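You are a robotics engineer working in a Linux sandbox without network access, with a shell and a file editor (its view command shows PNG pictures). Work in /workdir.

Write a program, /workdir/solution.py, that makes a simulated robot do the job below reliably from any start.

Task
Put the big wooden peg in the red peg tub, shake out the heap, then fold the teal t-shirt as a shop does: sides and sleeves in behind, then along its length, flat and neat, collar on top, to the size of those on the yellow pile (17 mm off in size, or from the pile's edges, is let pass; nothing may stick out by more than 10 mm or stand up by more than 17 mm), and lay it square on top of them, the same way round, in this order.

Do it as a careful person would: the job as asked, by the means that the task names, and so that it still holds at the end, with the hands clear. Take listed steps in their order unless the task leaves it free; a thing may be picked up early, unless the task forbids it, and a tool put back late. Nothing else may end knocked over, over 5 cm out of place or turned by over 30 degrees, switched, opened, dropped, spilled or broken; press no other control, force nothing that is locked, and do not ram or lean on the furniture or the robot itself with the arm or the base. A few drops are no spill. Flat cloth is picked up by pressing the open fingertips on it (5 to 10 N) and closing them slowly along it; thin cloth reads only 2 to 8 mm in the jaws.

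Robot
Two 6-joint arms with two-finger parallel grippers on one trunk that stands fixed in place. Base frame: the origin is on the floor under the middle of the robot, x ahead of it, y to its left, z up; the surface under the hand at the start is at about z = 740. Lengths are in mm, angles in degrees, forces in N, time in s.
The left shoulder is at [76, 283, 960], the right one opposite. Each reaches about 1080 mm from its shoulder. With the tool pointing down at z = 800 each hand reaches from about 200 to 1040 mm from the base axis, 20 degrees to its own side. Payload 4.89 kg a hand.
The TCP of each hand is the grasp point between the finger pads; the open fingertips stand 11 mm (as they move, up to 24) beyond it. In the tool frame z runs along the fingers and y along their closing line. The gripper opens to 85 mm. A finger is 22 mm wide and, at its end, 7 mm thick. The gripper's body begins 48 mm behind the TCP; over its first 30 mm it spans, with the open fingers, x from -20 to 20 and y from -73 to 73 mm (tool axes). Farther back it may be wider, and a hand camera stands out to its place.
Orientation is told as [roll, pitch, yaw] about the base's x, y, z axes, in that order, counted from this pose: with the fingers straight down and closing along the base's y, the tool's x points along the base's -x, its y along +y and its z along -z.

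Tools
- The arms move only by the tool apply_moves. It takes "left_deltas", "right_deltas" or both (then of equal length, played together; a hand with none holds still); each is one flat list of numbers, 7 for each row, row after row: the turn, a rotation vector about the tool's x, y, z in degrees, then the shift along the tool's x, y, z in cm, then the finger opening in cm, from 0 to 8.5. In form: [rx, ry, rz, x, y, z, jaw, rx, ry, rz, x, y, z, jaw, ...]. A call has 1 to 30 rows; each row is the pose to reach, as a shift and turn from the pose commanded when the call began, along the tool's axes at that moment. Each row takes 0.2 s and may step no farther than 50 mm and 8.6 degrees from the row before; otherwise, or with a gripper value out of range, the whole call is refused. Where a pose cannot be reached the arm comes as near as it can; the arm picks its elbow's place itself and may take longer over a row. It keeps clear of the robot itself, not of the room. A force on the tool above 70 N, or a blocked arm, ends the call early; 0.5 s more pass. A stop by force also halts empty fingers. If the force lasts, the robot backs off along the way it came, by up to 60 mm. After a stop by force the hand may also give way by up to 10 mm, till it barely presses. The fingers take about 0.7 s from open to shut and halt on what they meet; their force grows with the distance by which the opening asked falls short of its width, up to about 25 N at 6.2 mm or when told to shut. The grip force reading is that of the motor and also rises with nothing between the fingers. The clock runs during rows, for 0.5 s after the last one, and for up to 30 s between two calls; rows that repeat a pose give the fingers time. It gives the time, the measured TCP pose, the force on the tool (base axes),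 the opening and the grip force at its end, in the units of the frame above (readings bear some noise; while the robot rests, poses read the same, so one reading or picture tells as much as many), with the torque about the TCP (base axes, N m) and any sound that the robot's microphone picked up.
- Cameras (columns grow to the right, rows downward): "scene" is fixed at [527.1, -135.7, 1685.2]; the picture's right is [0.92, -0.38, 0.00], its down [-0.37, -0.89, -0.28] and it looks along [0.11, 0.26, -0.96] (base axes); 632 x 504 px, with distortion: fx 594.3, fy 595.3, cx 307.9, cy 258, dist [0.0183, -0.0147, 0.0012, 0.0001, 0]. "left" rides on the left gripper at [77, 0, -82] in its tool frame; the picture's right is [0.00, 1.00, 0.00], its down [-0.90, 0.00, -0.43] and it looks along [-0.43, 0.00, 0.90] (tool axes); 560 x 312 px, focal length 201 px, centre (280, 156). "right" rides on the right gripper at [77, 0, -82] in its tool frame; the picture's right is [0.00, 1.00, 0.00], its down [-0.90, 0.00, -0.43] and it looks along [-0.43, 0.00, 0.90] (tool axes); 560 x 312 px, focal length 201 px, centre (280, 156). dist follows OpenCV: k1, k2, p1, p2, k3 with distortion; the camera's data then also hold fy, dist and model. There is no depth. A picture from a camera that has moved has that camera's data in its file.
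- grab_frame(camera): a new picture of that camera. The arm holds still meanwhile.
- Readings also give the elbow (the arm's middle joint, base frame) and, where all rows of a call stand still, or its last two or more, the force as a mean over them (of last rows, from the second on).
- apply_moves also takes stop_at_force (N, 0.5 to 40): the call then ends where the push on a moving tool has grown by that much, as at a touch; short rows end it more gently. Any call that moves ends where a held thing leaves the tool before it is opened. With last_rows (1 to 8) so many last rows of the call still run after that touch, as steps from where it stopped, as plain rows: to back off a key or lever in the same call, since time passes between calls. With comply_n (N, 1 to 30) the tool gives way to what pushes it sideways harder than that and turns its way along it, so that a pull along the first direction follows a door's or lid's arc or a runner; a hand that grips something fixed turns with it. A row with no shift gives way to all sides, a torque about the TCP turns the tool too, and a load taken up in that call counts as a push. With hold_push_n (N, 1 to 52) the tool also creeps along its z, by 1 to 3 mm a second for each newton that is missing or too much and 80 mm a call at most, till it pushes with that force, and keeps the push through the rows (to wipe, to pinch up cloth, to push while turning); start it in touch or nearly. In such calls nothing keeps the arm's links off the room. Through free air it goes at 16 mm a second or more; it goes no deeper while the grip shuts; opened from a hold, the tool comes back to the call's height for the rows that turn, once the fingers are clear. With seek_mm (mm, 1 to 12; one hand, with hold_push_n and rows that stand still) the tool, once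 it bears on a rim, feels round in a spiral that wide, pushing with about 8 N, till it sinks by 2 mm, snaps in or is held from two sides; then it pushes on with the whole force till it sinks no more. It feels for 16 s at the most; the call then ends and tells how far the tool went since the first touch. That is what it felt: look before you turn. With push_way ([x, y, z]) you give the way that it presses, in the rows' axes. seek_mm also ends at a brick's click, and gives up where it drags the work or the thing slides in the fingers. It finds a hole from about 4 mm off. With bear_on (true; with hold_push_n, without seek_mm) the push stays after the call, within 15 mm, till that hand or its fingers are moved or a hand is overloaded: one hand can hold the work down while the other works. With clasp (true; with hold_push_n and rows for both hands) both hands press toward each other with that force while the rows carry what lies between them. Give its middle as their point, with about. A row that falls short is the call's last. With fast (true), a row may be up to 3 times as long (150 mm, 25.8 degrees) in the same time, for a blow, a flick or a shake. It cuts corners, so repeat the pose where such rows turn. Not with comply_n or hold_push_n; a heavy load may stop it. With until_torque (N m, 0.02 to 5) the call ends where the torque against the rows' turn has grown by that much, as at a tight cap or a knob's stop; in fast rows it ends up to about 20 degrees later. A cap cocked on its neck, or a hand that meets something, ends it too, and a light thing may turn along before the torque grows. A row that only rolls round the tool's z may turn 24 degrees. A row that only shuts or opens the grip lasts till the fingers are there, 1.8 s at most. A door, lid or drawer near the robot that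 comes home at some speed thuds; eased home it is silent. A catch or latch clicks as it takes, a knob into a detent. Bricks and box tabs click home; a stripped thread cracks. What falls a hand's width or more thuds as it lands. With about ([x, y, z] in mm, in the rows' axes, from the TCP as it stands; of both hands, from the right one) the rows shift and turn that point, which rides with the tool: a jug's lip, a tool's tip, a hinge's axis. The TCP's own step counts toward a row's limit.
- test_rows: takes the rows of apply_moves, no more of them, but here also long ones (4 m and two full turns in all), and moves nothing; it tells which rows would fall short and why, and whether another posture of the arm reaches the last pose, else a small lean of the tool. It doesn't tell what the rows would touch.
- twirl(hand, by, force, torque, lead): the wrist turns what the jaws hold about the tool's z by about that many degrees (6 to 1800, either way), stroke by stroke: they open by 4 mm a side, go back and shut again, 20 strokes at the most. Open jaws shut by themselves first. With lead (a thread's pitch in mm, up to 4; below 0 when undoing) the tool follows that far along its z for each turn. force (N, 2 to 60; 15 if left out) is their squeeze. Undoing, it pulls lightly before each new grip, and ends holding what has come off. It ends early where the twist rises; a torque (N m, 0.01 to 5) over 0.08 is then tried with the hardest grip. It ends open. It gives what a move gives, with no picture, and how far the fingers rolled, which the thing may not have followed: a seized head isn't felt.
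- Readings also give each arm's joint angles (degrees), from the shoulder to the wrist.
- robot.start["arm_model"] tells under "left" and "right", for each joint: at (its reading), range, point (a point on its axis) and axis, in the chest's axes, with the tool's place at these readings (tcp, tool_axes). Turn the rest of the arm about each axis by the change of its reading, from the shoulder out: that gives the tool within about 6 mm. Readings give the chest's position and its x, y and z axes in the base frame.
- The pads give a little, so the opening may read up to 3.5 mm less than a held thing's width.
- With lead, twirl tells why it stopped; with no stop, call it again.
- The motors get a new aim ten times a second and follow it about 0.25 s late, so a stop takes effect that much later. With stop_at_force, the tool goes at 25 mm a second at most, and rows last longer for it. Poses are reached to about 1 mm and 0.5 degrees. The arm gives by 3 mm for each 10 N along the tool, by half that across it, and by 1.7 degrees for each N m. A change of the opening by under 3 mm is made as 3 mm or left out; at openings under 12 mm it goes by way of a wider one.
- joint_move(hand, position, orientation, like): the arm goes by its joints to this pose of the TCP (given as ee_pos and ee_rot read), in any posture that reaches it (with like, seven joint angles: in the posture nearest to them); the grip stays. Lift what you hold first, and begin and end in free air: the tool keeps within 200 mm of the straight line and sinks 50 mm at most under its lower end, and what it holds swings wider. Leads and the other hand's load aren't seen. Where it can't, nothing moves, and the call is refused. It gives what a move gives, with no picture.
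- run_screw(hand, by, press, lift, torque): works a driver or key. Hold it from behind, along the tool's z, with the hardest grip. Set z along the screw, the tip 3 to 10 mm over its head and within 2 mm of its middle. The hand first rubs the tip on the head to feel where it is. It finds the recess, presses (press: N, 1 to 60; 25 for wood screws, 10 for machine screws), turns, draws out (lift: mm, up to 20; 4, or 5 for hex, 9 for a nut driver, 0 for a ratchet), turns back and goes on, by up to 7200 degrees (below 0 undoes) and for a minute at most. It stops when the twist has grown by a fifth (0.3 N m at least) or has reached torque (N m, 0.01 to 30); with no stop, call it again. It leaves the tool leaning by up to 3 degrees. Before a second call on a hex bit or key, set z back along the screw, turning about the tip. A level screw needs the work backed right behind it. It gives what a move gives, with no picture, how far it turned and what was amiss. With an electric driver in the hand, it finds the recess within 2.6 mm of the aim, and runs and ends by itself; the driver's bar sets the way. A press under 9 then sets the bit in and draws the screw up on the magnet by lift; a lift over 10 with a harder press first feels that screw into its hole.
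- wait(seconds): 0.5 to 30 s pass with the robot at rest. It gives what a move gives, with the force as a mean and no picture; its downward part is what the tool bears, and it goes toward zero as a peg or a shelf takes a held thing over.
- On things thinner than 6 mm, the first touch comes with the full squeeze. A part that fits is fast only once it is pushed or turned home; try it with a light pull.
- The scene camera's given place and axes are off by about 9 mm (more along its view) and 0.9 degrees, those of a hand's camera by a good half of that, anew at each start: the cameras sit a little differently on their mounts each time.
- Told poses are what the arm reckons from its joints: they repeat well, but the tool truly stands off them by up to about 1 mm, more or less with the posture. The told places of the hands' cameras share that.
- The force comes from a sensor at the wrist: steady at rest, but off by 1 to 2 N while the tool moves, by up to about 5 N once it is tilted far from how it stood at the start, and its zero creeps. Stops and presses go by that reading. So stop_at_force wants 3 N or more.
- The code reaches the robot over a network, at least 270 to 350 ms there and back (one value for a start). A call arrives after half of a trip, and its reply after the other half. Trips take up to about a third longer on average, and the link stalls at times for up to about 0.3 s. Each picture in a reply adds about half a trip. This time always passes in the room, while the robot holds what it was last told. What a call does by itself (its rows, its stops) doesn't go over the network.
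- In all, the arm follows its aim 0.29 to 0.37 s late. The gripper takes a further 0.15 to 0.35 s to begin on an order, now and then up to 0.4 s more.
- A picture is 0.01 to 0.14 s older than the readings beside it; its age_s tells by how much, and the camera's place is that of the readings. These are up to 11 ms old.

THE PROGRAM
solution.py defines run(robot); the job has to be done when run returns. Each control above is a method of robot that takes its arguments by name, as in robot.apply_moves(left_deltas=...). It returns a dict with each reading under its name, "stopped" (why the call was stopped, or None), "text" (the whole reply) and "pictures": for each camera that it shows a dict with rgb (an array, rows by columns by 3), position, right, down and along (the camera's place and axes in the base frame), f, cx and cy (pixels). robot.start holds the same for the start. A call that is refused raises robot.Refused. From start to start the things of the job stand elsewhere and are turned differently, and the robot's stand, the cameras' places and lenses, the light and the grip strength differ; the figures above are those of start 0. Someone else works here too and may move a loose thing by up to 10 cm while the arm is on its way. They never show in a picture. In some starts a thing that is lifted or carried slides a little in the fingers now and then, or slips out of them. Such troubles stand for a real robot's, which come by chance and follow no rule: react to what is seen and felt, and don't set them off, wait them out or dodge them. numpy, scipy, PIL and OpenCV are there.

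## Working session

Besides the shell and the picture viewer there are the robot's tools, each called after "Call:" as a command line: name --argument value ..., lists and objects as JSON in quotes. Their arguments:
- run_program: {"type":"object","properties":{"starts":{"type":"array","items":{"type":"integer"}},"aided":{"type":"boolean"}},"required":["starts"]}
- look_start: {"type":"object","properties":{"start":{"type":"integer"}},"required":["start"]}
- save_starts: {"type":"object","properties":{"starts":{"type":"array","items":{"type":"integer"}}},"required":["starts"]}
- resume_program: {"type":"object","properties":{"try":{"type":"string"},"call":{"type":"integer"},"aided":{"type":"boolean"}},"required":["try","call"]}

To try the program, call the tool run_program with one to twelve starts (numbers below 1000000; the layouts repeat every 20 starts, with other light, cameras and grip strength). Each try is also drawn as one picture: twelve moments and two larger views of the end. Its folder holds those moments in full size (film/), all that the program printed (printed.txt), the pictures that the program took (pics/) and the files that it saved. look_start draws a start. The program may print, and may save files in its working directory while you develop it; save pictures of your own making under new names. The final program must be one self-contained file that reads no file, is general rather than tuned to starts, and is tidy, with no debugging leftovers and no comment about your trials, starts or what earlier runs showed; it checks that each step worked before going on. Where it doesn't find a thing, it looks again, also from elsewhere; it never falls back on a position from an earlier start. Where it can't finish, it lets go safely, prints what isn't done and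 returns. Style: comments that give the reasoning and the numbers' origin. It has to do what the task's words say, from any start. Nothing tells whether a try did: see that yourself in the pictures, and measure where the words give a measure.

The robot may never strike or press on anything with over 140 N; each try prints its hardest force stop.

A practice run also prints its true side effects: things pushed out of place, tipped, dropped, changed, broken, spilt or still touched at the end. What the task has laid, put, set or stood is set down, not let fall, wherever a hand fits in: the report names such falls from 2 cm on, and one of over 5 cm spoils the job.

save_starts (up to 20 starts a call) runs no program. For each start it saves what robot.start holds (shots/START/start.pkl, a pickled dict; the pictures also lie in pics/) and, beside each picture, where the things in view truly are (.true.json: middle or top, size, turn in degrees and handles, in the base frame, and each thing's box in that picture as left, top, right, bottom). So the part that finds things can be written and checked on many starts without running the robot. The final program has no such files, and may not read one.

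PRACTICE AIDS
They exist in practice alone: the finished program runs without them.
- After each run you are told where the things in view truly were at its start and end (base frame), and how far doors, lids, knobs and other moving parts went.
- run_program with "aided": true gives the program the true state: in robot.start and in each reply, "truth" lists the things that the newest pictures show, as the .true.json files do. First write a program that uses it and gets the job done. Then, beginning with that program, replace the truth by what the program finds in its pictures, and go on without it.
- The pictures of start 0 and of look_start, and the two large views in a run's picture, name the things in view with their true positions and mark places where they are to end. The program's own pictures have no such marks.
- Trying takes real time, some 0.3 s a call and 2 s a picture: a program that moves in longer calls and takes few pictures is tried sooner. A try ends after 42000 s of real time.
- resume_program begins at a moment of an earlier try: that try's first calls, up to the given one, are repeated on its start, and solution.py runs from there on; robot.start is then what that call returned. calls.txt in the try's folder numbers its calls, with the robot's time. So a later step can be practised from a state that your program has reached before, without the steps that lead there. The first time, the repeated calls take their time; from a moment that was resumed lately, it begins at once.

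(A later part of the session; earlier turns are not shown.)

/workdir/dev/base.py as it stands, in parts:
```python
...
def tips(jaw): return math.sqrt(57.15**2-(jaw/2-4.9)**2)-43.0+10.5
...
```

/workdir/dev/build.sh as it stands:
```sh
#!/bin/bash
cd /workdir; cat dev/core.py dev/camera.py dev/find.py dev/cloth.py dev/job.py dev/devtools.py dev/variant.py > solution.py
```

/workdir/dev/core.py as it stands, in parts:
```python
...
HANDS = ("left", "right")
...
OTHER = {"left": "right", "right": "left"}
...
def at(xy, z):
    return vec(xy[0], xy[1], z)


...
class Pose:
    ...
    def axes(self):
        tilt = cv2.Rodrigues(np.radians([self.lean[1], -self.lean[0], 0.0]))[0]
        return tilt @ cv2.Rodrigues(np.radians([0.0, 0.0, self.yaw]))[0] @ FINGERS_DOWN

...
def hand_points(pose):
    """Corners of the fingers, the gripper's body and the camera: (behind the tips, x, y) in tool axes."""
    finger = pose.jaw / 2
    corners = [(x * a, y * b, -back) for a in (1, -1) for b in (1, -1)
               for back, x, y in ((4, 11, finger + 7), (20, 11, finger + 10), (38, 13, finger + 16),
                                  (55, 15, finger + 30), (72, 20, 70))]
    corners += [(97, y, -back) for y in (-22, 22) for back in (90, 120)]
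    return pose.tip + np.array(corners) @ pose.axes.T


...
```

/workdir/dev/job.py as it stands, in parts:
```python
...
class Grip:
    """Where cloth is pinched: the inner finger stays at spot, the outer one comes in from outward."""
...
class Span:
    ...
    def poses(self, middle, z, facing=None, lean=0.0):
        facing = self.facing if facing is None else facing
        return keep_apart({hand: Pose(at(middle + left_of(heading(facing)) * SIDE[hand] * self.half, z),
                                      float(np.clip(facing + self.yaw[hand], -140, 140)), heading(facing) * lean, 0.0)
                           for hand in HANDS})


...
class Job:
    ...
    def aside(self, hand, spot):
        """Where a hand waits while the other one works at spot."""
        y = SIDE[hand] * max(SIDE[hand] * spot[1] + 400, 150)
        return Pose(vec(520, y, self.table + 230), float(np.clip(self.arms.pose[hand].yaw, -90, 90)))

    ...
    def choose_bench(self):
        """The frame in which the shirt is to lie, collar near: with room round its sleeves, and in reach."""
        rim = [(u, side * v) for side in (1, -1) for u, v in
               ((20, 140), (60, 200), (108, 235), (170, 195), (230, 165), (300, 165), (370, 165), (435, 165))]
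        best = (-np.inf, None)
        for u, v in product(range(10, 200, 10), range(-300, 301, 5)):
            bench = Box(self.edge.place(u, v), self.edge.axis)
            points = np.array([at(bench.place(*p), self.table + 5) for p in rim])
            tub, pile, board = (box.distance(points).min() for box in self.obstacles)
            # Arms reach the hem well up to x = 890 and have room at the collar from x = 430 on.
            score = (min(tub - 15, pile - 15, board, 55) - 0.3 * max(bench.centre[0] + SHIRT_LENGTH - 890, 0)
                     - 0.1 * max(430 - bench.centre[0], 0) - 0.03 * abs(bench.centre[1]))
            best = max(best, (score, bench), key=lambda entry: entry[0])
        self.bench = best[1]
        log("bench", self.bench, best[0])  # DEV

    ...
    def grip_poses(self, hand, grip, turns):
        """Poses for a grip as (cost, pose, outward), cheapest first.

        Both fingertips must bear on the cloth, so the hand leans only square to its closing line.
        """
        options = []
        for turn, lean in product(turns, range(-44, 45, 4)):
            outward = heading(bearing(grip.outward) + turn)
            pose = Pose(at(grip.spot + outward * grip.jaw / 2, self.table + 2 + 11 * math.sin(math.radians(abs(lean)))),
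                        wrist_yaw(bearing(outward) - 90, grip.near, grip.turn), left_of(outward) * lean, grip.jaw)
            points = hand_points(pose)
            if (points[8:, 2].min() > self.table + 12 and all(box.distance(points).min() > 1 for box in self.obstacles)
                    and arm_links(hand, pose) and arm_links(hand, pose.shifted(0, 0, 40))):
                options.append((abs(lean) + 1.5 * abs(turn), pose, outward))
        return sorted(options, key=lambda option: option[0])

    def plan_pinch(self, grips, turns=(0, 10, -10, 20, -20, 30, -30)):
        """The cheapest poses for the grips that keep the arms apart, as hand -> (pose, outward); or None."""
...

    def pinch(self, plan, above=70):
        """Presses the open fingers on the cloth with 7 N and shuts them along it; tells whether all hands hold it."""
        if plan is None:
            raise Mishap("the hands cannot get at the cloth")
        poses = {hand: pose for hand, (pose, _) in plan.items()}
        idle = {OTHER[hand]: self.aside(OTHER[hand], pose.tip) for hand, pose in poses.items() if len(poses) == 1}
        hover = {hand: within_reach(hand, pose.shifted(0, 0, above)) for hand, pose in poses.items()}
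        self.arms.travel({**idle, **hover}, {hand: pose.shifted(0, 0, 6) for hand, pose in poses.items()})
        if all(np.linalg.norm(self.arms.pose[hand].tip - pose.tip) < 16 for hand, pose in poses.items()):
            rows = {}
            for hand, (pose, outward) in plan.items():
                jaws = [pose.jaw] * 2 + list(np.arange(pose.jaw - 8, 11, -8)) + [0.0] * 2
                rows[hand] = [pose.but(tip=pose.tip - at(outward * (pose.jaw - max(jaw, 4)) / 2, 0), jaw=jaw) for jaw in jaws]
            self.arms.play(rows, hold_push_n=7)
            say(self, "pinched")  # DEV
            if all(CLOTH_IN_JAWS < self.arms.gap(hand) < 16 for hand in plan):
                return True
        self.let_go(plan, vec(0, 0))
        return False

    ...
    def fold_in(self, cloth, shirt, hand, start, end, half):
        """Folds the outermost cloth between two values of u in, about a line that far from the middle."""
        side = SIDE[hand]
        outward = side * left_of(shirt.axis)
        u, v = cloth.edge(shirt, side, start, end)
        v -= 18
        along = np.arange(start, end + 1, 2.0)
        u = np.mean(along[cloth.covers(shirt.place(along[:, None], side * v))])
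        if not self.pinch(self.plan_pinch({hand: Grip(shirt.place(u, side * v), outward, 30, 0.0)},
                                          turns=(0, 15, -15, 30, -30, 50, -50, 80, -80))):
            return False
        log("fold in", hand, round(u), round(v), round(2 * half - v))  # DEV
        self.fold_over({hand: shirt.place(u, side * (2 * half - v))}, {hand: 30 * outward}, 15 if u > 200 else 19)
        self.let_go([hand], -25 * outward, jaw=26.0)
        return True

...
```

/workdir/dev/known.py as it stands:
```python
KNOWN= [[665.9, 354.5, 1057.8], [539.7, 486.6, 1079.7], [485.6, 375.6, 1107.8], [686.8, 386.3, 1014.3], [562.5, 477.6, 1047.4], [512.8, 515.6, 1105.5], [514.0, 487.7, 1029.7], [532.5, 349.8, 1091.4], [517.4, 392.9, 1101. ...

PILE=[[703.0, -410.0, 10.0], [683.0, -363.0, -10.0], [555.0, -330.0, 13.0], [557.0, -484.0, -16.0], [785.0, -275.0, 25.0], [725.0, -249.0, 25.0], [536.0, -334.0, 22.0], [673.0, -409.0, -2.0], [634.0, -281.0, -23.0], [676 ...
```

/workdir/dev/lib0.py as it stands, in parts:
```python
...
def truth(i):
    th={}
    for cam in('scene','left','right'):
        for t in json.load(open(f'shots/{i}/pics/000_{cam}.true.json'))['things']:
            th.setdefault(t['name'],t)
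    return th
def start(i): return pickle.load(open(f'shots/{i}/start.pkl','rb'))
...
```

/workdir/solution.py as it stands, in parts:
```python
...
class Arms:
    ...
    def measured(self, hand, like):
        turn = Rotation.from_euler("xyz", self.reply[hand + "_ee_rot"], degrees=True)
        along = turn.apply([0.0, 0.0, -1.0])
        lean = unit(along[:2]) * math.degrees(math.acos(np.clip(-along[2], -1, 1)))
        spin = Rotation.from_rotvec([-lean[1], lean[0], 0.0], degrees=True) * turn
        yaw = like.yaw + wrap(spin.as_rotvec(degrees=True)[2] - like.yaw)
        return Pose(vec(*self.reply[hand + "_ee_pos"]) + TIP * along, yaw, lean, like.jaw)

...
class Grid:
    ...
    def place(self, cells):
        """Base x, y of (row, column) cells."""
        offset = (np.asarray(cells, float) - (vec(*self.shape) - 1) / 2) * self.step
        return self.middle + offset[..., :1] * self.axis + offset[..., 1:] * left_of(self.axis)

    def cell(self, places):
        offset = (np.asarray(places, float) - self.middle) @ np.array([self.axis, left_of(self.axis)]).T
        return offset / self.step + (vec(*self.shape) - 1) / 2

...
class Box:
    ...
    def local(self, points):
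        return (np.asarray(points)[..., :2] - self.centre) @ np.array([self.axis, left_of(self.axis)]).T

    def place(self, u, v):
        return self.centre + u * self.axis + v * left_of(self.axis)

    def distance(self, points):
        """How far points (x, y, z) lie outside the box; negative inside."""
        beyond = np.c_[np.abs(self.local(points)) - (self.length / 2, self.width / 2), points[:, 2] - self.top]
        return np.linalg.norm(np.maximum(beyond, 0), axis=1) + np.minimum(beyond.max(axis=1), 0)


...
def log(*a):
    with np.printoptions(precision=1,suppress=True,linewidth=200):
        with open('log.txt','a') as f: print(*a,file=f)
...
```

```bash
cd /workdir && cat > dev/dry.py <<'E'
# dry run: ideal arms, paper-fold cloth, synthetic top views. usage: dry.py [layouts]
import sys,os,re,traceback,time; sys.path.insert(0,'/workdir/dev')
os.environ['OMP_NUM_THREADS']='1'; os.environ['OPENBLAS_NUM_THREADS']='1'
import numpy as np, cv2
cv2.setNumThreads(1)
from scipy.spatial.transform import Rotation as Rot
os.chdir('/workdir')
from lib0 import start,truth
from known import PILE
FRONT=[520,470,370,320,520,520,320,470,370,420,420,320,370,370,420,470,420,420,470,520]
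O0=(0,3,4,7,8,9,11,12,15,16,17)
D=np.diag([-1.,1,-1]); H=('left','right')
hd=lambda a:np.array([np.cos(np.radians(a)),np.sin(np.radians(a))]); lf=lambda v:np.array([-v[1],v[0]])
def dense(poly):
    poly=np.array(poly,float); g=np.mgrid[-300:500:2.,-300:300:2.].reshape(2,-1).T
    from matplotlib.path import Path
    return g[Path(poly).contains_points(g)]
def dense(poly):
    m=np.zeros((500,400),np.uint8); cv2.fillPoly(m,[np.round((np.array(poly,float)[:,::-1]+(400,400))/2).astype(np.int32)],1)
    return np.argwhere(m)*2.-400
half=[(0,52),(45,135),(108,230),(172,182),(165,153),(435,150)]
SHIRT=dense([(25,0)]+half+[(u,-v) for u,v in half[::-1]])
class Fake:
    class Refused(Exception): pass
    def __init__(s,i,ns):
        s.i=i; s.start=start(i); s.T=truth(i); s.ns=ns; s.r=dict(s.start); s.t=0; s.minclr=999; s.bad=0; s.calls=0; s.minobs=999
        s.peg=np.array(s.T['big wooden peg']['centre'][:2]),s.T['big wooden peg']['yaw']
        t=s.T['red peg tub']; s.tub=ns['Box'](np.array(t['centre'][:2]),hd(t['yaw']+90),140,90,780)
        s.pile=ns['Box'](np.array(PILE[i][:2]),hd(PILE[i][2]),218,183,791)
        c=np.array(s.T['teal t-shirt']['centre'][:2]); sg=1 if i in O0 else -1
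        s.cloth=c+sg*dense([(104,70),(40,80),(-30,60),(-60,0),(-112,-72),(-50,-100),(20,-95),(85,-30)]); s.sun=None
        s.held={}; s.state='heap'; s.high=0; s.tips={}
    def apply_moves(s,**k):
        f=3 if k.get('fast') else 1; seq={}; s.calls+=1; ns=s.ns
        for h in H:
            p=np.array(s.r[h+'_ee_pos']);R=Rot.from_euler('xyz',s.r[h+'_ee_rot'],degrees=True).as_matrix()@D
            rows=np.array(k.get(h+'_deltas',[0]*6+[min(s.r.get(h+'_jaw',85),85)/10])).reshape(-1,7); assert len(rows)<=30
            prev=np.zeros(7); seq[h]=[]
            for r in rows:
                assert np.linalg.norm(r[3:6]-prev[3:6])<=5*f and np.degrees((Rot.from_rotvec(prev[:3],degrees=True).inv()*Rot.from_rotvec(r[:3],degrees=True)).magnitude())<=8.6*f and 0<=r[6]<=8.5,(h,r,prev)
                prev=r; seq[h].append((p+R@r[3:6]*10,R@Rot.from_rotvec(r[:3],degrees=True).as_matrix(),r[6]*10))
        n=max(map(len,seq.values())); s.t+=0.9; s.r['stopped']=None; s.r['text']=''
        for i in range(n):
            P={}; s.t+=0.2
            for h in seq:
                p,R,j=seq[h][min(i,len(seq[h])-1)]
                s.r[h+'_ee_pos']=list(p); s.r[h+'_ee_rot']=list(Rot.from_matrix(R@D).as_euler('xyz',degrees=True)); s.r[h+'_jaw']=j
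                A=ns['Arms'].__new__(ns['Arms']); A.reply=s.r; P[h]=A.measured(h,ns['Pose'](np.zeros(3),jaw=j,yaw=s.tips[h].yaw if h in s.tips else 0))
                tip=P[h].tip; s.tips[h]=P[h]
                if j<1 and h not in s.held and s.r[h+'_finger_gap']>10 and tip[2]<860:
                    if np.linalg.norm(tip[:2]-s.peg[0])<8 and tip[2]<750: s.held[h]='peg'
                    elif np.linalg.norm(s.cloth-tip[:2],axis=1).min()<8 and 'hold_push_n' in k: s.held[h]=tip[:2].copy(); s.high=0
                if h in s.held: s.high=max(s.high,tip[2])
                s.r[h+'_finger_gap']=max(j,0 if h not in s.held else 18 if isinstance(s.held[h],str) else 4)
                floor=791 if s.pile.distance(tip[None]*[1,1,0])[0]<0 else 746 if s.tub.distance(tip[None]*[1,1,0])[0]<0 else 740
                if k.get('stop_at_force') and tip[2]<floor: s.r['stopped']='force'
                pts=ns['hand_points'](P[h]); o=min(s.tub.distance(pts).min(),s.pile.distance(pts).min())
                if ns['DEV']['stage'] not in('survey',) and o<min(s.minobs,3) and floor==740: s.minobs=o; s.say('obstacle %.0f'%o,P)
            if k.get('stop_at_force') and len(s.held)==2 and np.linalg.norm(P['left'].tip-P['right'].tip)>(262 if s.state=='hem' else 440): s.r['stopped']='force'
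            rel=[h for h in s.held if s.r[h+'_jaw']>20]
            if rel: s.release(rel,P)
            st=ns['STRETCH']; ns['STRETCH']=816; c=ns['arm_clearance'](P); ns['STRETCH']=st
            if c<50 and c<s.minclr+5 and s.bad<5: s.bad+=1; s.say('clr %.0f'%c,P)
            s.minclr=min(s.minclr,c)
            if s.r['stopped']: break
        s.r['t']=round(s.t,1)
        return dict(s.r)
    def say(s,w,P): print('  L%d %s t%.0f %s'%(s.i,s.ns['DEV']['stage'],s.t,w),[(np.round(p.tip).astype(int).tolist(),round(p.yaw),np.round(p.lean).astype(int).tolist()) for p in P.values()])
    def release(s,rel,P):
        a=[s.held.pop(h) for h in rel]
        if isinstance(a[0],str): s.peg=P[rel[0]].tip[:2],P[rel[0]].yaw; return
        a=np.mean(a,axis=0); b=np.mean([P[h].tip[:2] for h in rel],axis=0)
        if len(rel)==2:
            ac=P['left'].tip[:2]-P['right'].tip[:2]; w=np.linalg.norm(ac); ac/=w; fw=-lf(ac)
        if s.ns['DEV']['stage']=='pile':
            q=SHIRT[(SHIRT[:,0]<222)&(abs(SHIRT[:,1])<90)]; s.cloth=b+fw*(218-q[:,:1])+ac*q[:,1:]; s.state='done'
        elif s.high>1050 and w>350:
            q=SHIRT[SHIRT[:,0]>88]; s.cloth=b+fw*(q[:,:1]-108)+ac*q[:,1:]; s.state='hem'
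            s.sun=b+fw*10 if s.i not in O0 else None
            if os.environ.get('FLIP'): s.sun=b+fw*10 if s.i in O0 else None
        elif s.high>1050:
            s.cloth=b+fw*(SHIRT[:,:1]-410)+ac*SHIRT[:,1:]; s.sun=None; s.state='flat'
        else:
            n=(a-b)/np.linalg.norm(a-b); m=(a+b)/2-n*(10 if len(rel)==2 else 0); d=(s.cloth-m)@n
            near=np.ones(len(d),bool) if len(rel)==2 else abs((s.cloth-a)@lf(n))<150
            s.cloth=s.cloth-2*(np.maximum(d,0)*near)[:,None]*n
    def wait(s,seconds): return dict(s.r)
    def grab_frame(s,camera):
        s.t+=0.6; d=dict(s.start['pictures'][camera])
        if camera!='scene':
            R=Rot.from_euler('xyz',s.r[camera+'_ee_rot'],degrees=True).as_matrix()@D
            d.update(position=np.array(s.r[camera+'_ee_pos'])+R@[77,0,-82],right=R@[0,1,0],down=R@[-.903,0,-.43],along=R@[-.43,0,.903])
        return dict(pictures={camera:d})
    def top_view(s,pictures,grid):
        ns=s.ns; seen=s.real(pictures,grid)[1]; pl=grid.place(np.indices(grid.shape).transpose(1,2,0))
        im=np.zeros(grid.shape+(3,),np.float32); im[:]=(140,103,70)
        inb=lambda b:(abs(b.local(pl))<(b.length/2,b.width/2)).all(2)
        im[inb(s.tub)]=(160,70,65); im[inb(s.pile)]=(200,165,80)
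        r=np.linalg.norm(pl-s.pile.place(90,0),axis=2); im[(abs(r-40)<3)&inb(s.pile)]*=0.7
        pb=ns['Box'](s.peg[0],hd(s.peg[1]),90,18); bar=inb(pb); im*=1-0.6*ns['blur'](bar,7/grid.step)[...,None]
        q=pb.local(pl); im[bar&(abs(q[...,1])>-0.17*(q[...,0]+3))]=(190,150,100)
        m=np.zeros(grid.shape,np.uint8); c=np.round(grid.cell(s.cloth)).astype(int); c=c[(c>=0).all(1)&(c<grid.shape).all(1)]; m[c[:,0],c[:,1]]=1
        m=cv2.morphologyEx(m,cv2.MORPH_CLOSE,np.ones((5,5),np.uint8)); im[m>0]=(65,105,100)
        if s.sun is not None: im[np.linalg.norm(pl-s.sun,axis=2)<24]=230
        return im,seen
def one(i):
    ns={'__name__':'sol'}; import types; mod=types.ModuleType('sol'); sys.modules['sol']=mod; ns=mod.__dict__
    exec(compile(open('/workdir/solution.py').read(),'/workdir/solution.py','exec'),ns)
    f=Fake(i,ns); os.makedirs(f'/tmp/dry/{i}',exist_ok=True); os.chdir(f'/tmp/dry/{i}'); os.system('rm -f *')
    ns.setdefault('DEV',{'stage':'?'})
    f.real=ns['top_view']; ns['top_view']=f.top_view; ns['calibrate']=lambda *a:{h:np.zeros(6) for h in H}
    ns['find_front_edge']=lambda *a:ns['Box'](np.array([FRONT[i]+10.,0]),hd(0)); ns['keep']=lambda *a:ns['DEV'].update(n=ns['DEV']['n']+1)
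    t=time.process_time()
    try: ns['run'](f)
    except Exception: print(i,traceback.format_exc()[-700:])
    os.chdir('/workdir'); L=open(f'/tmp/dry/{i}/log.txt').read()
    print('L%d %s t %.0f calls %d cpu %.0f clr %.0f'%(i,f.state,f.t,f.calls,time.process_time()-t,f.minclr),re.findall('MISHAP (.*)',L)[:2],flush=True)
if __name__=='__main__':
    from multiprocessing import Pool
    with Pool(os.cpu_count(),maxtasksperchild=1) as p: p.map(one,[int(a) for a in sys.argv[1:]] or range(20),chunksize=1)
E
nproc; bash dev/build.sh; time python3 dev/dry.py 9
```

```text
2
  L9 spread t63 obstacle 1 [([741, 75, 741], -58, [11, -17]), ([535, -62, 741], 105, [-5, 19])]
  L9 spread t75 obstacle 1 [([780, -156, 755], -3, [2, -1]), ([780, -374, 755], 140, [0, 0])]
  L9 spread t77 obstacle -5 [([780, -156, 755], -3, [2, -1])]
  L9 sides t130 obstacle -12 [([806, -233, 750], 0, [29, 4])]
  L9 sides t132 obstacle -15 [([806, -245, 752], 0, [32, 2])]
  L9 sides t132 obstacle -17 [([806, -258, 753], 0, [34, 0])]
  L9 sides t158 clr 48 [([564, -203, 830], 0, [8, 17]), ([520, -440, 965], 0, [0, 0])]
  L9 sides t158 clr 8 [([564, -232, 823], 0, [7, 20]), ([520, -440, 965], 0, [0, 0])]
  L9 sides t158 clr -22 [([564, -257, 811], 0, [6, 21]), ([520, -440, 965], 0, [0, 0])]
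  L9 sides t158 clr -36 [([564, -276, 795], 0, [8, 19]), ([520, -440, 965], 0, [0, 0])]
  L9 sides t159 clr -41 [([564, -287, 775], 0, [9, 17]), ([520, -440, 965], 0, [0, 0])]
Not done: fold the shirt and lay it on the pile (the hands cannot get at the cloth).
L9 flat t 189 calls 70 cpu 4 clr -44 ['the left hand cannot reach [ 890. -425. 1115.]', 'the hands cannot get at the cloth']
real	0m4.823s
user	0m4.616s
sys	0m0.200s
```

```bash
cd /workdir && cut -c1-260 /tmp/dry/9/log.txt
```

```text
  not arrived: force [''] {'left': (array([480.,  75., 700.]), array([480.,  75., 735.]))}
  not arrived: force [''] {'right': (array([ 676., -263.,  760.]), array([ 676., -263.,  790.]))}
survey 735.0 Box(centre=array([430.,   0.]), axis=array([1., 0.]), length=0.0, width=0.0, top=0.0) Box(centre=array([671., 413.]), axis=array([1. , 0.2]), length=140.98690795898438, width=91.06809997558594, top=770.0) Box(centre=array([ 676., -263.]), axis=arr
in tub 0 Box(centre=array([671., 413.]), axis=array([1. , 0.2]), length=140.3872833251953, width=90.31856536865234, top=np.float64(775.0))
  not arrived: force [''] {'left': (array([512., 240., 737.]), array([512., 240., 737.]))}
  not arrived: force [''] {'left': (array([671., 413., 735.]), array([671., 413., 741.]))}
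in tub 1301 Box(centre=array([671., 413.]), axis=array([1. , 0.2]), length=140.31231689453125, width=90.39351654052734, top=np.float64(775.0))
bench Box(centre=array([ 450., -265.]), axis=array([1., 0.]), length=0.0, width=0.0, top=0.0) 33.5936901121798
== spread 54.0
look 15 area 24957.0 True None
hem None print 0.0
    pinched t 63.9 w2 | l [728, 67, 741] y-58 l[11, -17] F[0.0, 0.0, 0.0] gap 4 | r [549, -58, 741] y105 l[-5, 19] F[0.0, 0.0, 0.0] gap 4 clr 112
    carried t 68.4 w2 | l [749, -425, 1115] y-93 l[45, -55] F[0.0, 0.0, 0.0] gap 4 | r [531, -425, 1115] y70 l[0, 0] F[0.0, 0.0, 0.0] gap 4 clr 84
MISHAP the left hand cannot reach [ 890. -425. 1115.]
== spread 78.4
look 17 area 137207.25 True None
flat? 434 [[151.0, 151.0, 151.0, 150.0, 150.0, 150.0, 150.0], [152.0, 152.0, 152.0, 151.0, 150.0, 150.0, 150.0]] [203. 205.] -0.1 0.1
hem Box(centre=array([ 805.1, -264.7]), axis=array([-1., -0.]), length=0.0, width=np.float64(297.54919899046683), top=0.0) print 0.0
    pinched t 87.5 w3 | l [789, -131, 741] y-90 l[0, -20] F[0.0, 0.0, 0.0] gap 4 | r [789, -399, 741] y90 l[0, 20] F[0.0, 0.0, 0.0] gap 4 clr 245
    carried t 92.0 w3 | l [450, -131, 1200] y-90 l[0, 0] F[0.0, 0.0, 0.0] gap 4 | r [450, -399, 1200] y90 l[0, 0] F[0.0, 0.0, 0.0] gap 4 clr 166
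    carried t 94.9 w3 | l [450, -107, 1200] y-90 l[0, 0] F[0.0, 0.0, 0.0] gap 4 | r [450, -423, 1200] y90 l[0, 0] F[0.0, 0.0, 0.0] gap 4 clr 206
taut at 316
    carried t 97.6 w3 | l [440, -110, 1195] y-90 l[0, 0] F[0.0, 0.0, 0.0] gap 4 | r [440, -420, 1195] y90 l[0, 0] F[0.0, 0.0, 0.0] gap 4 clr 201
    carried t 103.1 w3 | l [860, -109, 745] y-90 l[8, -6] F[0.0, 0.0, 0.0] gap 4 | r [860, -421, 745] y90 l[0, 0] F[0.0, 0.0, 0.0] gap 4 clr 233
== spread 106.5
look 19 area 137052.0 True None
flat? 433 [[151.0, 151.0, 151.0, 149.0, 149.0, 149.0, 150.0], [153.0, 152.0, 152.0, 151.0, 151.0, 151.0, 151.0]] [204. 204.] -0.2 0.1
== sides 109.0
    pinched t 116.0 w3 | l [520, 150, 965] y-90 l[0, 0] F[0.0, 0.0, 0.0] gap 85.0 | r [806, -399, 741] y-0 l[20, 0] F[0.0, 0.0, 0.0] gap 4 clr 407
fold in right 355 133 30
    carried t 118.3 w3 | l [520, 150, 965] y-90 l[0, 0] F[0.0, 0.0, 0.0] gap 85.0 | r [806, -295, 750] y-0 l[0, -30] F[0.0, 0.0, 0.0] gap 4 clr 270
    pinched t 127.3 w3 | l [806, -131, 741] y-0 l[20, 0] F[0.0, 0.0, 0.0] gap 4 | r [520, -518, 965] y-0 l[0, 0] F[0.0, 0.0, 0.0] gap 85.0 clr 325
fold in left 355 131 32
    carried t 129.6 w3 | l [806, -233, 750] y-0 l[29, 4] F[0.0, 0.0, 0.0] gap 4 | r [520, -518, 965] y-0 l[0, 0] F[0.0, 0.0, 0.0] gap 85.0 clr 200
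look 21 area 105572.25 True None
profile [ 450.7 -264.6] -0.2 ends [436, 436, 436] [159, 204, 228, 219, 197, 153, 84, 84, 82, 83, 83, 83, 83] [159, 203, 228, 221, 198, 152, 81, 81, 81, 81, 81, 81, 81]
== sides 136.3
== sides 136.3
== sides 136.3
    pinched t 143.3 w4 | l [520, 150, 965] y-90 l[0, 0] F[0.0, 0.0, 0.0] gap 85.0 | r [565, -477, 741] y-0 l[20, 0] F[0.0, 0.0, 0.0] gap 4 clr 464
fold in right 115 210 -27
    carried t 146.6 w4 | l [520, 150, 965] y-90 l[0, 0] F[0.0, 0.0, 0.0] gap 85.0 | r [566, -238, 754] y-0 l[0, -30] F[0.0, 0.0, 0.0] gap 4 clr 148
    pinched t 155.6 w4 | l [564, -53, 741] y-0 l[20, 0] F[0.0, 0.0, 0.0] gap 4 | r [520, -440, 965] y-0 l[0, 0] F[0.0, 0.0, 0.0] gap 85.0 clr 280
fold in left 113 210 -27
    carried t 158.9 w4 | l [564, -292, 754] y-0 l[9, 17] F[0.0, 0.0, 0.0] gap 4 | r [520, -440, 965] y-0 l[0, 0] F[0.0, 0.0, 0.0] gap 85.0 clr -35
look 23 area 74175.75 True None
profile [ 450.8 -265.2] -0.2 ends [435, 435, 436] [92, 92, 92, 92, 92, 92, 84, 83, 83, 83, 83, 84, 84] [91, 91, 91, 91, 91, 91, 80, 80, 80, 80, 80, 80, 81]
== sides 165.4
== sides 165.4
== across 165.4
    pinched t 171.4 w4 | l [866, -206, 744] y-70 l[14, -38] F[0.0, 0.0, 0.0] gap 4 | r [866, -324, 741] y90 l[0, 20] F[0.0, 0.0, 0.0] gap 4 clr 99
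    carried t 175.9 w4 | l [502, -207, 765] y-70 l[40, -14] F[0.0, 0.0, 0.0] gap 4 | r [501, -324, 765] y90 l[20, 10] F[0.0, 0.0, 0.0] gap 4 clr 80
look 25 area 39654.0 False None
look 27 area 39363.75 True None
profile [ 450.1 -264.6] -0.2 ends [223, 223, 223] [91, 92, 92, 92, 92, 92] [92, 92, 91, 91, 91, 91]
== pile 184.7
MISHAP the hands cannot get at the cloth
```

```bash
cd /workdir && python3 - <<'E'
s=open('dev/core.py').read()
old=s[s.index("    corners = [(x * a, y * b, -back) for a"):s.index("    corners += [(97")]
s=s.replace(old,'''    sections = ((4, 11, finger + 7), (20, 11, finger + 10), (38, 13, finger + 16), (55, 15, finger + 30), (72, 20, 70))
    corners = [(x * a, y * b, -back) for back, x, y in sections for a in (1, -1) for b in (1, -1)]
''')
s=s.replace('"""Corners of the fingers, the gripper\'s body and the camera: (behind the tips, x, y) in tool axes."""','"""Corners of the fingers, the gripper\'s body and the camera, the fingertips\' four first."""')
open('dev/core.py','w').write(s)
s=open('dev/job.py').read()
s=s.replace("points[8:, 2].min() > self.table + 12","points[4:, 2].min() > self.table + 10")
s=s.replace('''        rim = [(u, side * v) for side in (1, -1) for u, v in
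               ((20, 140), (60, 200), (108, 235), (170, 195), (230, 165), (300, 165), (370, 165), (435, 165))]
''','''        outline = ((20, 140), (60, 200), (108, 235), (170, 195), (230, 165), (300, 165), (370, 165), (435, 165))
        spots = np.array([(u, share * v) for u, v in outline for share in np.linspace(-1, 1, 7)])
''').replace("points = np.array([at(bench.place(*p), self.table + 5) for p in rim])","points = np.c_[bench.place(spots[:, :1], spots[:, 1:]), np.full(len(spots), self.table + 5)]")
s=s.replace('''    def pinch(self, plan, above=70):
        """Presses the open fingers on the cloth with 7 N and shuts them along it; tells whether all hands hold it."""
''','''    def pinch(self, plan, above=70, clear_of=None):
        """Presses the open fingers on the cloth with 7 N and shuts them along it; tells whether all hands hold it.

        If only one hand pinches, the other waits clear of the place where it will go.
        """
''').replace("idle = {OTHER[hand]: self.aside(OTHER[hand], pose.tip) for hand, pose in poses.items() if len(poses) == 1}","idle = {hand: self.aside(hand, clear_of) for hand in HANDS if hand not in plan}")
s=s.replace('''        if not self.pinch(self.plan_pinch({hand: Grip(shirt.place(u, side * v), outward, 30, 0.0)},
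                                          turns=(0, 15, -15, 30, -30, 50, -50, 80, -80))):
            return False
''','''        plan = self.plan_pinch({hand: Grip(shirt.place(u, side * v), outward, 30, 0.0)},
                               turns=(0, 15, -15, 30, -30, 50, -50, 80, -80))
        if not self.pinch(plan, clear_of=shirt.centre):
            return False
''')
open('dev/job.py','w').write(s)
s=open('dev/dry.py').read()
s=s.replace("if k.get('stop_at_force') and tip[2]<floor: s.r['stopped']='force'","if k.get('stop_at_force') and tip[2]<floor: s.r['stopped']='force'; s.r[h+'_ee_pos'][2]+=floor-tip[2]")
s=s.replace("(262 if s.state=='hem' else 440)","(268 if s.state=='hem' else 440)")
open('dev/dry.py','w').write(s)
E
bash dev/build.sh; time python3 dev/dry.py 2>&1 | cut -c1-200
```

```text
  L1 spread t81 clr 45 [([878, 200, 805], -108, [0, -7]), ([442, 200, 805], 89, [0, 7])]
  L1 spread t81 clr 38 [([878, 200, 828], -108, [0, -7]), ([442, 200, 827], 89, [0, 7])]
  L1 spread t82 clr 29 [([878, 200, 850], -108, [0, -7]), ([442, 200, 850], 89, [0, 7])]
-59 [200,200,200] [77,65,0,0,0,0,0] [79,-3,0,0,0,0,0] None
L1 flat t 232 calls 82 cpu 5 clr 29 []
  L0 spread t68 clr 48 [([785, -159, 1120], -79, [22, -18]), ([601, -192, 1120], 81, [0, 6])]
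  L0 spread t68 clr 41 [([768, -138, 1120], -72, [20, -17]), ([601, -188, 1120], 86, [0, 5])]
  L0 spread t69 clr 38 [([752, -117, 1120], -65, [18, -15]), ([601, -184, 1120], 91, [0, 5])]
  L0 spread t69 clr 37 [([735, -97, 1120], -58, [16, -13]), ([601, -180, 1120], 97, [0, 4])]
  L0 spread t69 clr 39 [([718, -76, 1120], -51, [14, -12]), ([601, -176, 1120], 102, [0, 4])]
-40 [200,200,200] [113,78,41,0,0,0,0] [37,12,-12,0,0,0,0] None
L0 flat t 220 calls 80 cpu 6 clr 37 ['the left hand cannot reach [ 960. -200. 1120.]']
  L2 spread t81 clr 44 [([858, 195, 805], -108, [0, 0]), ([422, 195, 805], 89, [0, 7])]
  L2 spread t81 clr 35 [([858, 195, 828], -108, [0, 0]), ([422, 195, 828], 89, [0, 7])]
  L2 spread t82 clr 28 [([858, 195, 850], -108, [0, 0]), ([422, 195, 850], 89, [0, 7])]
-38 [200,200,200] [121,83,41,0,0,0,0] [35,14,-7,0,0,0,0] None
L2 flat t 229 calls 81 cpu 6 clr 28 []
-46 [200,200,200] [86,67,0,0,0,0,0] [54,9,0,0,0,0,0] None
L3 flat t 233 calls 82 cpu 7 clr 52 []
Not done: fold the shirt and lay it on the pile (the shirt does not come to lie flat).
L4 hem t 93 calls 35 cpu 4 clr 51 ['the hands cannot get at the cloth', 'the hands cannot get at the cloth']
  L5 spread t81 clr 46 [([928, 270, 827], -111, [0, -7]), ([492, 270, 827], 90, [0, 21])]
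  L5 spread t81 clr 40 [([928, 270, 850], -111, [0, -7]), ([492, 270, 850], 90, [0, 21])]
-41 [200,200,200] [121,81,40,0,0,0,0] [33,11,-11,0,0,0,0] None
L5 flat t 230 calls 81 cpu 7 clr 40 []
  L6 spread t83 clr 46 [([858, 185, 805], -108, [0, 0]), ([422, 185, 805], 89, [0, 7])]
  L6 spread t83 clr 38 [([858, 185, 828], -108, [0, 0]), ([422, 185, 827], 89, [0, 7])]
  L6 spread t84 clr 30 [([858, 185, 850], -108, [0, 0]), ([422, 185, 850], 89, [0, 7])]
  L6 hang t216 clr 33 [([384, -316, 834], -68, [32, -22]), ([440, -452, 834], 112, [15, 14])]
  L6 hang t216 clr 30 [([381, -317, 854], -68, [32, -22]), ([436, -454, 854], 112, [16, 14])]
-42 [200,200,200] [110,75,24,0,0,0,0] [34,9,-16,0,0,0,0] None
L6 flat t 231 calls 81 cpu 6 clr 30 []
  L7 spread t83 clr 45 [([878, 135, 805], -91, [0, 0]), ([442, 135, 805], 67, [0, 7])]
  L7 spread t83 clr 39 [([878, 135, 828], -91, [0, 0]), ([442, 135, 827], 67, [0, 7])]
  L7 spread t83 clr 34 [([878, 135, 850], -91, [0, 0]), ([442, 135, 850], 67, [0, 7])]
-50 [200,200,200] [85,66,0,0,0,0,0] [53,4,0,0,0,0,0] None
L7 flat t 233 calls 82 cpu 6 clr 34 []
  L8 spread t82 clr 48 [([858, 215, 805], -93, [0, -7]), ([422, 215, 805], 70, [0, 7])]
  L8 spread t82 clr 41 [([858, 215, 827], -93, [0, -7]), ([422, 215, 827], 70, [0, 7])]
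  L8 spread t82 clr 33 [([858, 215, 850], -93, [0, -7]), ([422, 215, 850], 70, [0, 7])]
-76 [200,200,200] [73,0,0,0,0,0,0] [112,0,0,0,0,0,0] None
L8 flat t 229 calls 82 cpu 5 clr 33 []
  L9 spread t82 clr 46 [([858, 250, 828], -93, [0, 0]), ([422, 250, 827], 70, [0, 14])]
  L9 spread t82 clr 37 [([858, 250, 850], -93, [0, 0]), ([422, 250, 850], 70, [0, 14])]
-58 [200,200,200] [78,66,0,0,0,0,0] [70,-6,0,0,0,0,0] None
L9 flat t 230 calls 82 cpu 5 clr 37 []
  L10 spread t80 clr 45 [([858, 280, 805], -111, [0, 0]), ([422, 280, 805], 90, [0, 14])]
  L10 spread t80 clr 37 [([858, 280, 828], -111, [0, 0]), ([422, 280, 827], 90, [0, 14])]
  L10 spread t80 clr 29 [([858, 280, 850], -111, [0, 0]), ([422, 280, 850], 90, [0, 14])]
  L10 sides t161 obstacle 2 [([554, 375, 743], 0, [4, 0])]
-48 [200,200,200] [88,68,0,0,0,0,0] [48,4,0,0,0,0,0] None
L10 flat t 227 calls 82 cpu 5 clr 29 []
  L11 spread t82 clr 47 [([858, 220, 805], -93, [0, -7]), ([422, 220, 805], 70, [0, 7])]
  L11 spread t82 clr 40 [([858, 220, 828], -93, [0, -7]), ([422, 220, 827], 70, [0, 7])]
  L11 spread t82 clr 31 [([858, 220, 850], -93, [0, -7]), ([422, 220, 850], 70, [0, 7])]
-37 [200,200,200] [120,83,43,0,0,0,0] [38,16,-7,0,0,0,0] None
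L11 flat t 227 calls 81 cpu 6 clr 31 []
  L12 spread t84 clr 46 [([858, 125, 850], -91, [0, 0]), ([422, 125, 850], 67, [0, 7])]
  L12 hang t216 clr 49 [([445, -326, 812], -78, [34, -14]), ([476, -469, 812], 102, [19, 9])]
  L12 hang t217 clr 37 [([432, -328, 815], -78, [34, -14]), ([463, -472, 815], 102, [17, 9])]
  L12 hang t217 clr 36 [([429, -329, 834], -78, [34, -14]), ([460, -473, 834], 102, [18, 9])]
  L12 hang t217 clr 36 [([425, -330, 854], -78, [34, -14]), ([456, -473, 854], 102, [19, 9])]
-40 [200,200,200] [110,75,24,0,0,0,0] [37,11,-15,0,0,0,0] None
L12 flat t 232 calls 81 cpu 6 clr 36 []
-34 [200,200,200] [121,85,45,0,0,0,0] [41,18,-4,0,0,0,0] None
L13 flat t 236 calls 82 cpu 6 clr 56 []
  L14 spread t81 clr 48 [([858, 245, 827], -108, [0, 0]), ([422, 245, 827], 89, [0, 14])]
  L14 spread t81 clr 39 [([858, 245, 850], -108, [0, 0]), ([422, 245, 850], 89, [0, 14])]
  L14 sides t162 obstacle 2 [([551, 335, 742], 15, [0, 0])]
  L14 sides t162 obstacle 1 [([553, 331, 742], 15, [0, 0])]
-51 [200,200,200] [82,67,0,0,0,0,0] [59,3,0,0,0,0,0] None
L14 flat t 228 calls 82 cpu 7 clr 39 []
  L15 spread t81 clr 45 [([878, 150, 850], -89, [0, -7]), ([442, 150, 850], 67, [0, 7])]
-50 [200,200,200] [88,67,0,0,0,0,0] [44,2,0,0,0,0,0] None
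L15 flat t 228 calls 82 cpu 5 clr 45 []
  L16 spread t83 clr 46 [([858, 250, 828], -91, [0, 0]), ([422, 250, 827], 67, [0, 14])]
  L16 spread t84 clr 37 [([858, 250, 850], -91, [0, 0]), ([422, 250, 850], 67, [0, 14])]
-43 [200,200,200] [104,73,26,0,0,0,0] [36,8,-21,0,0,0,0] None
L16 flat t 232 calls 82 cpu 6 clr 37 []
  L17 spread t79 clr 44 [([857, 290, 805], -91, [0, 0]), ([423, 290, 805], 67, [0, 14])]
  L17 spread t79 clr 35 [([857, 290, 828], -91, [0, 0]), ([423, 290, 828], 67, [0, 14])]
  L17 spread t79 clr 27 [([857, 290, 850], -91, [0, 0]), ([423, 290, 850], 67, [0, 14])]
-54 [200,200,200] [81,65,0,0,0,0,0] [53,-3,0,0,0,0,0] None
L17 flat t 227 calls 82 cpu 6 clr 27 []
  L18 spread t81 clr 43 [([878, 320, 828], -111, [0, 0]), ([442, 320, 827], 90, [0, 21])]
  L18 spread t81 clr 34 [([878, 320, 850], -111, [0, 0]), ([442, 320, 850], 90, [0, 21])]
-58 [200,200,200] [78,66,0,0,0,0,0] [76,-2,0,0,0,0,0] None
L18 flat t 230 calls 82 cpu 7 clr 34 []
  L19 spread t80 clr 48 [([928, 185, 828], -108, [0, -7]), ([492, 185, 828], 89, [0, 14])]
  L19 spread t81 clr 44 [([928, 185, 850], -108, [0, -7]), ([492, 185, 850], 89, [0, 14])]
-42 [200,200,200] [114,77,21,0,0,0,0] [32,9,-15,0,0,0,0] None
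L19 flat t 230 calls 81 cpu 8 clr 44 []
real	1m3.296s
user	2m0.256s
sys	0m2.515s
```

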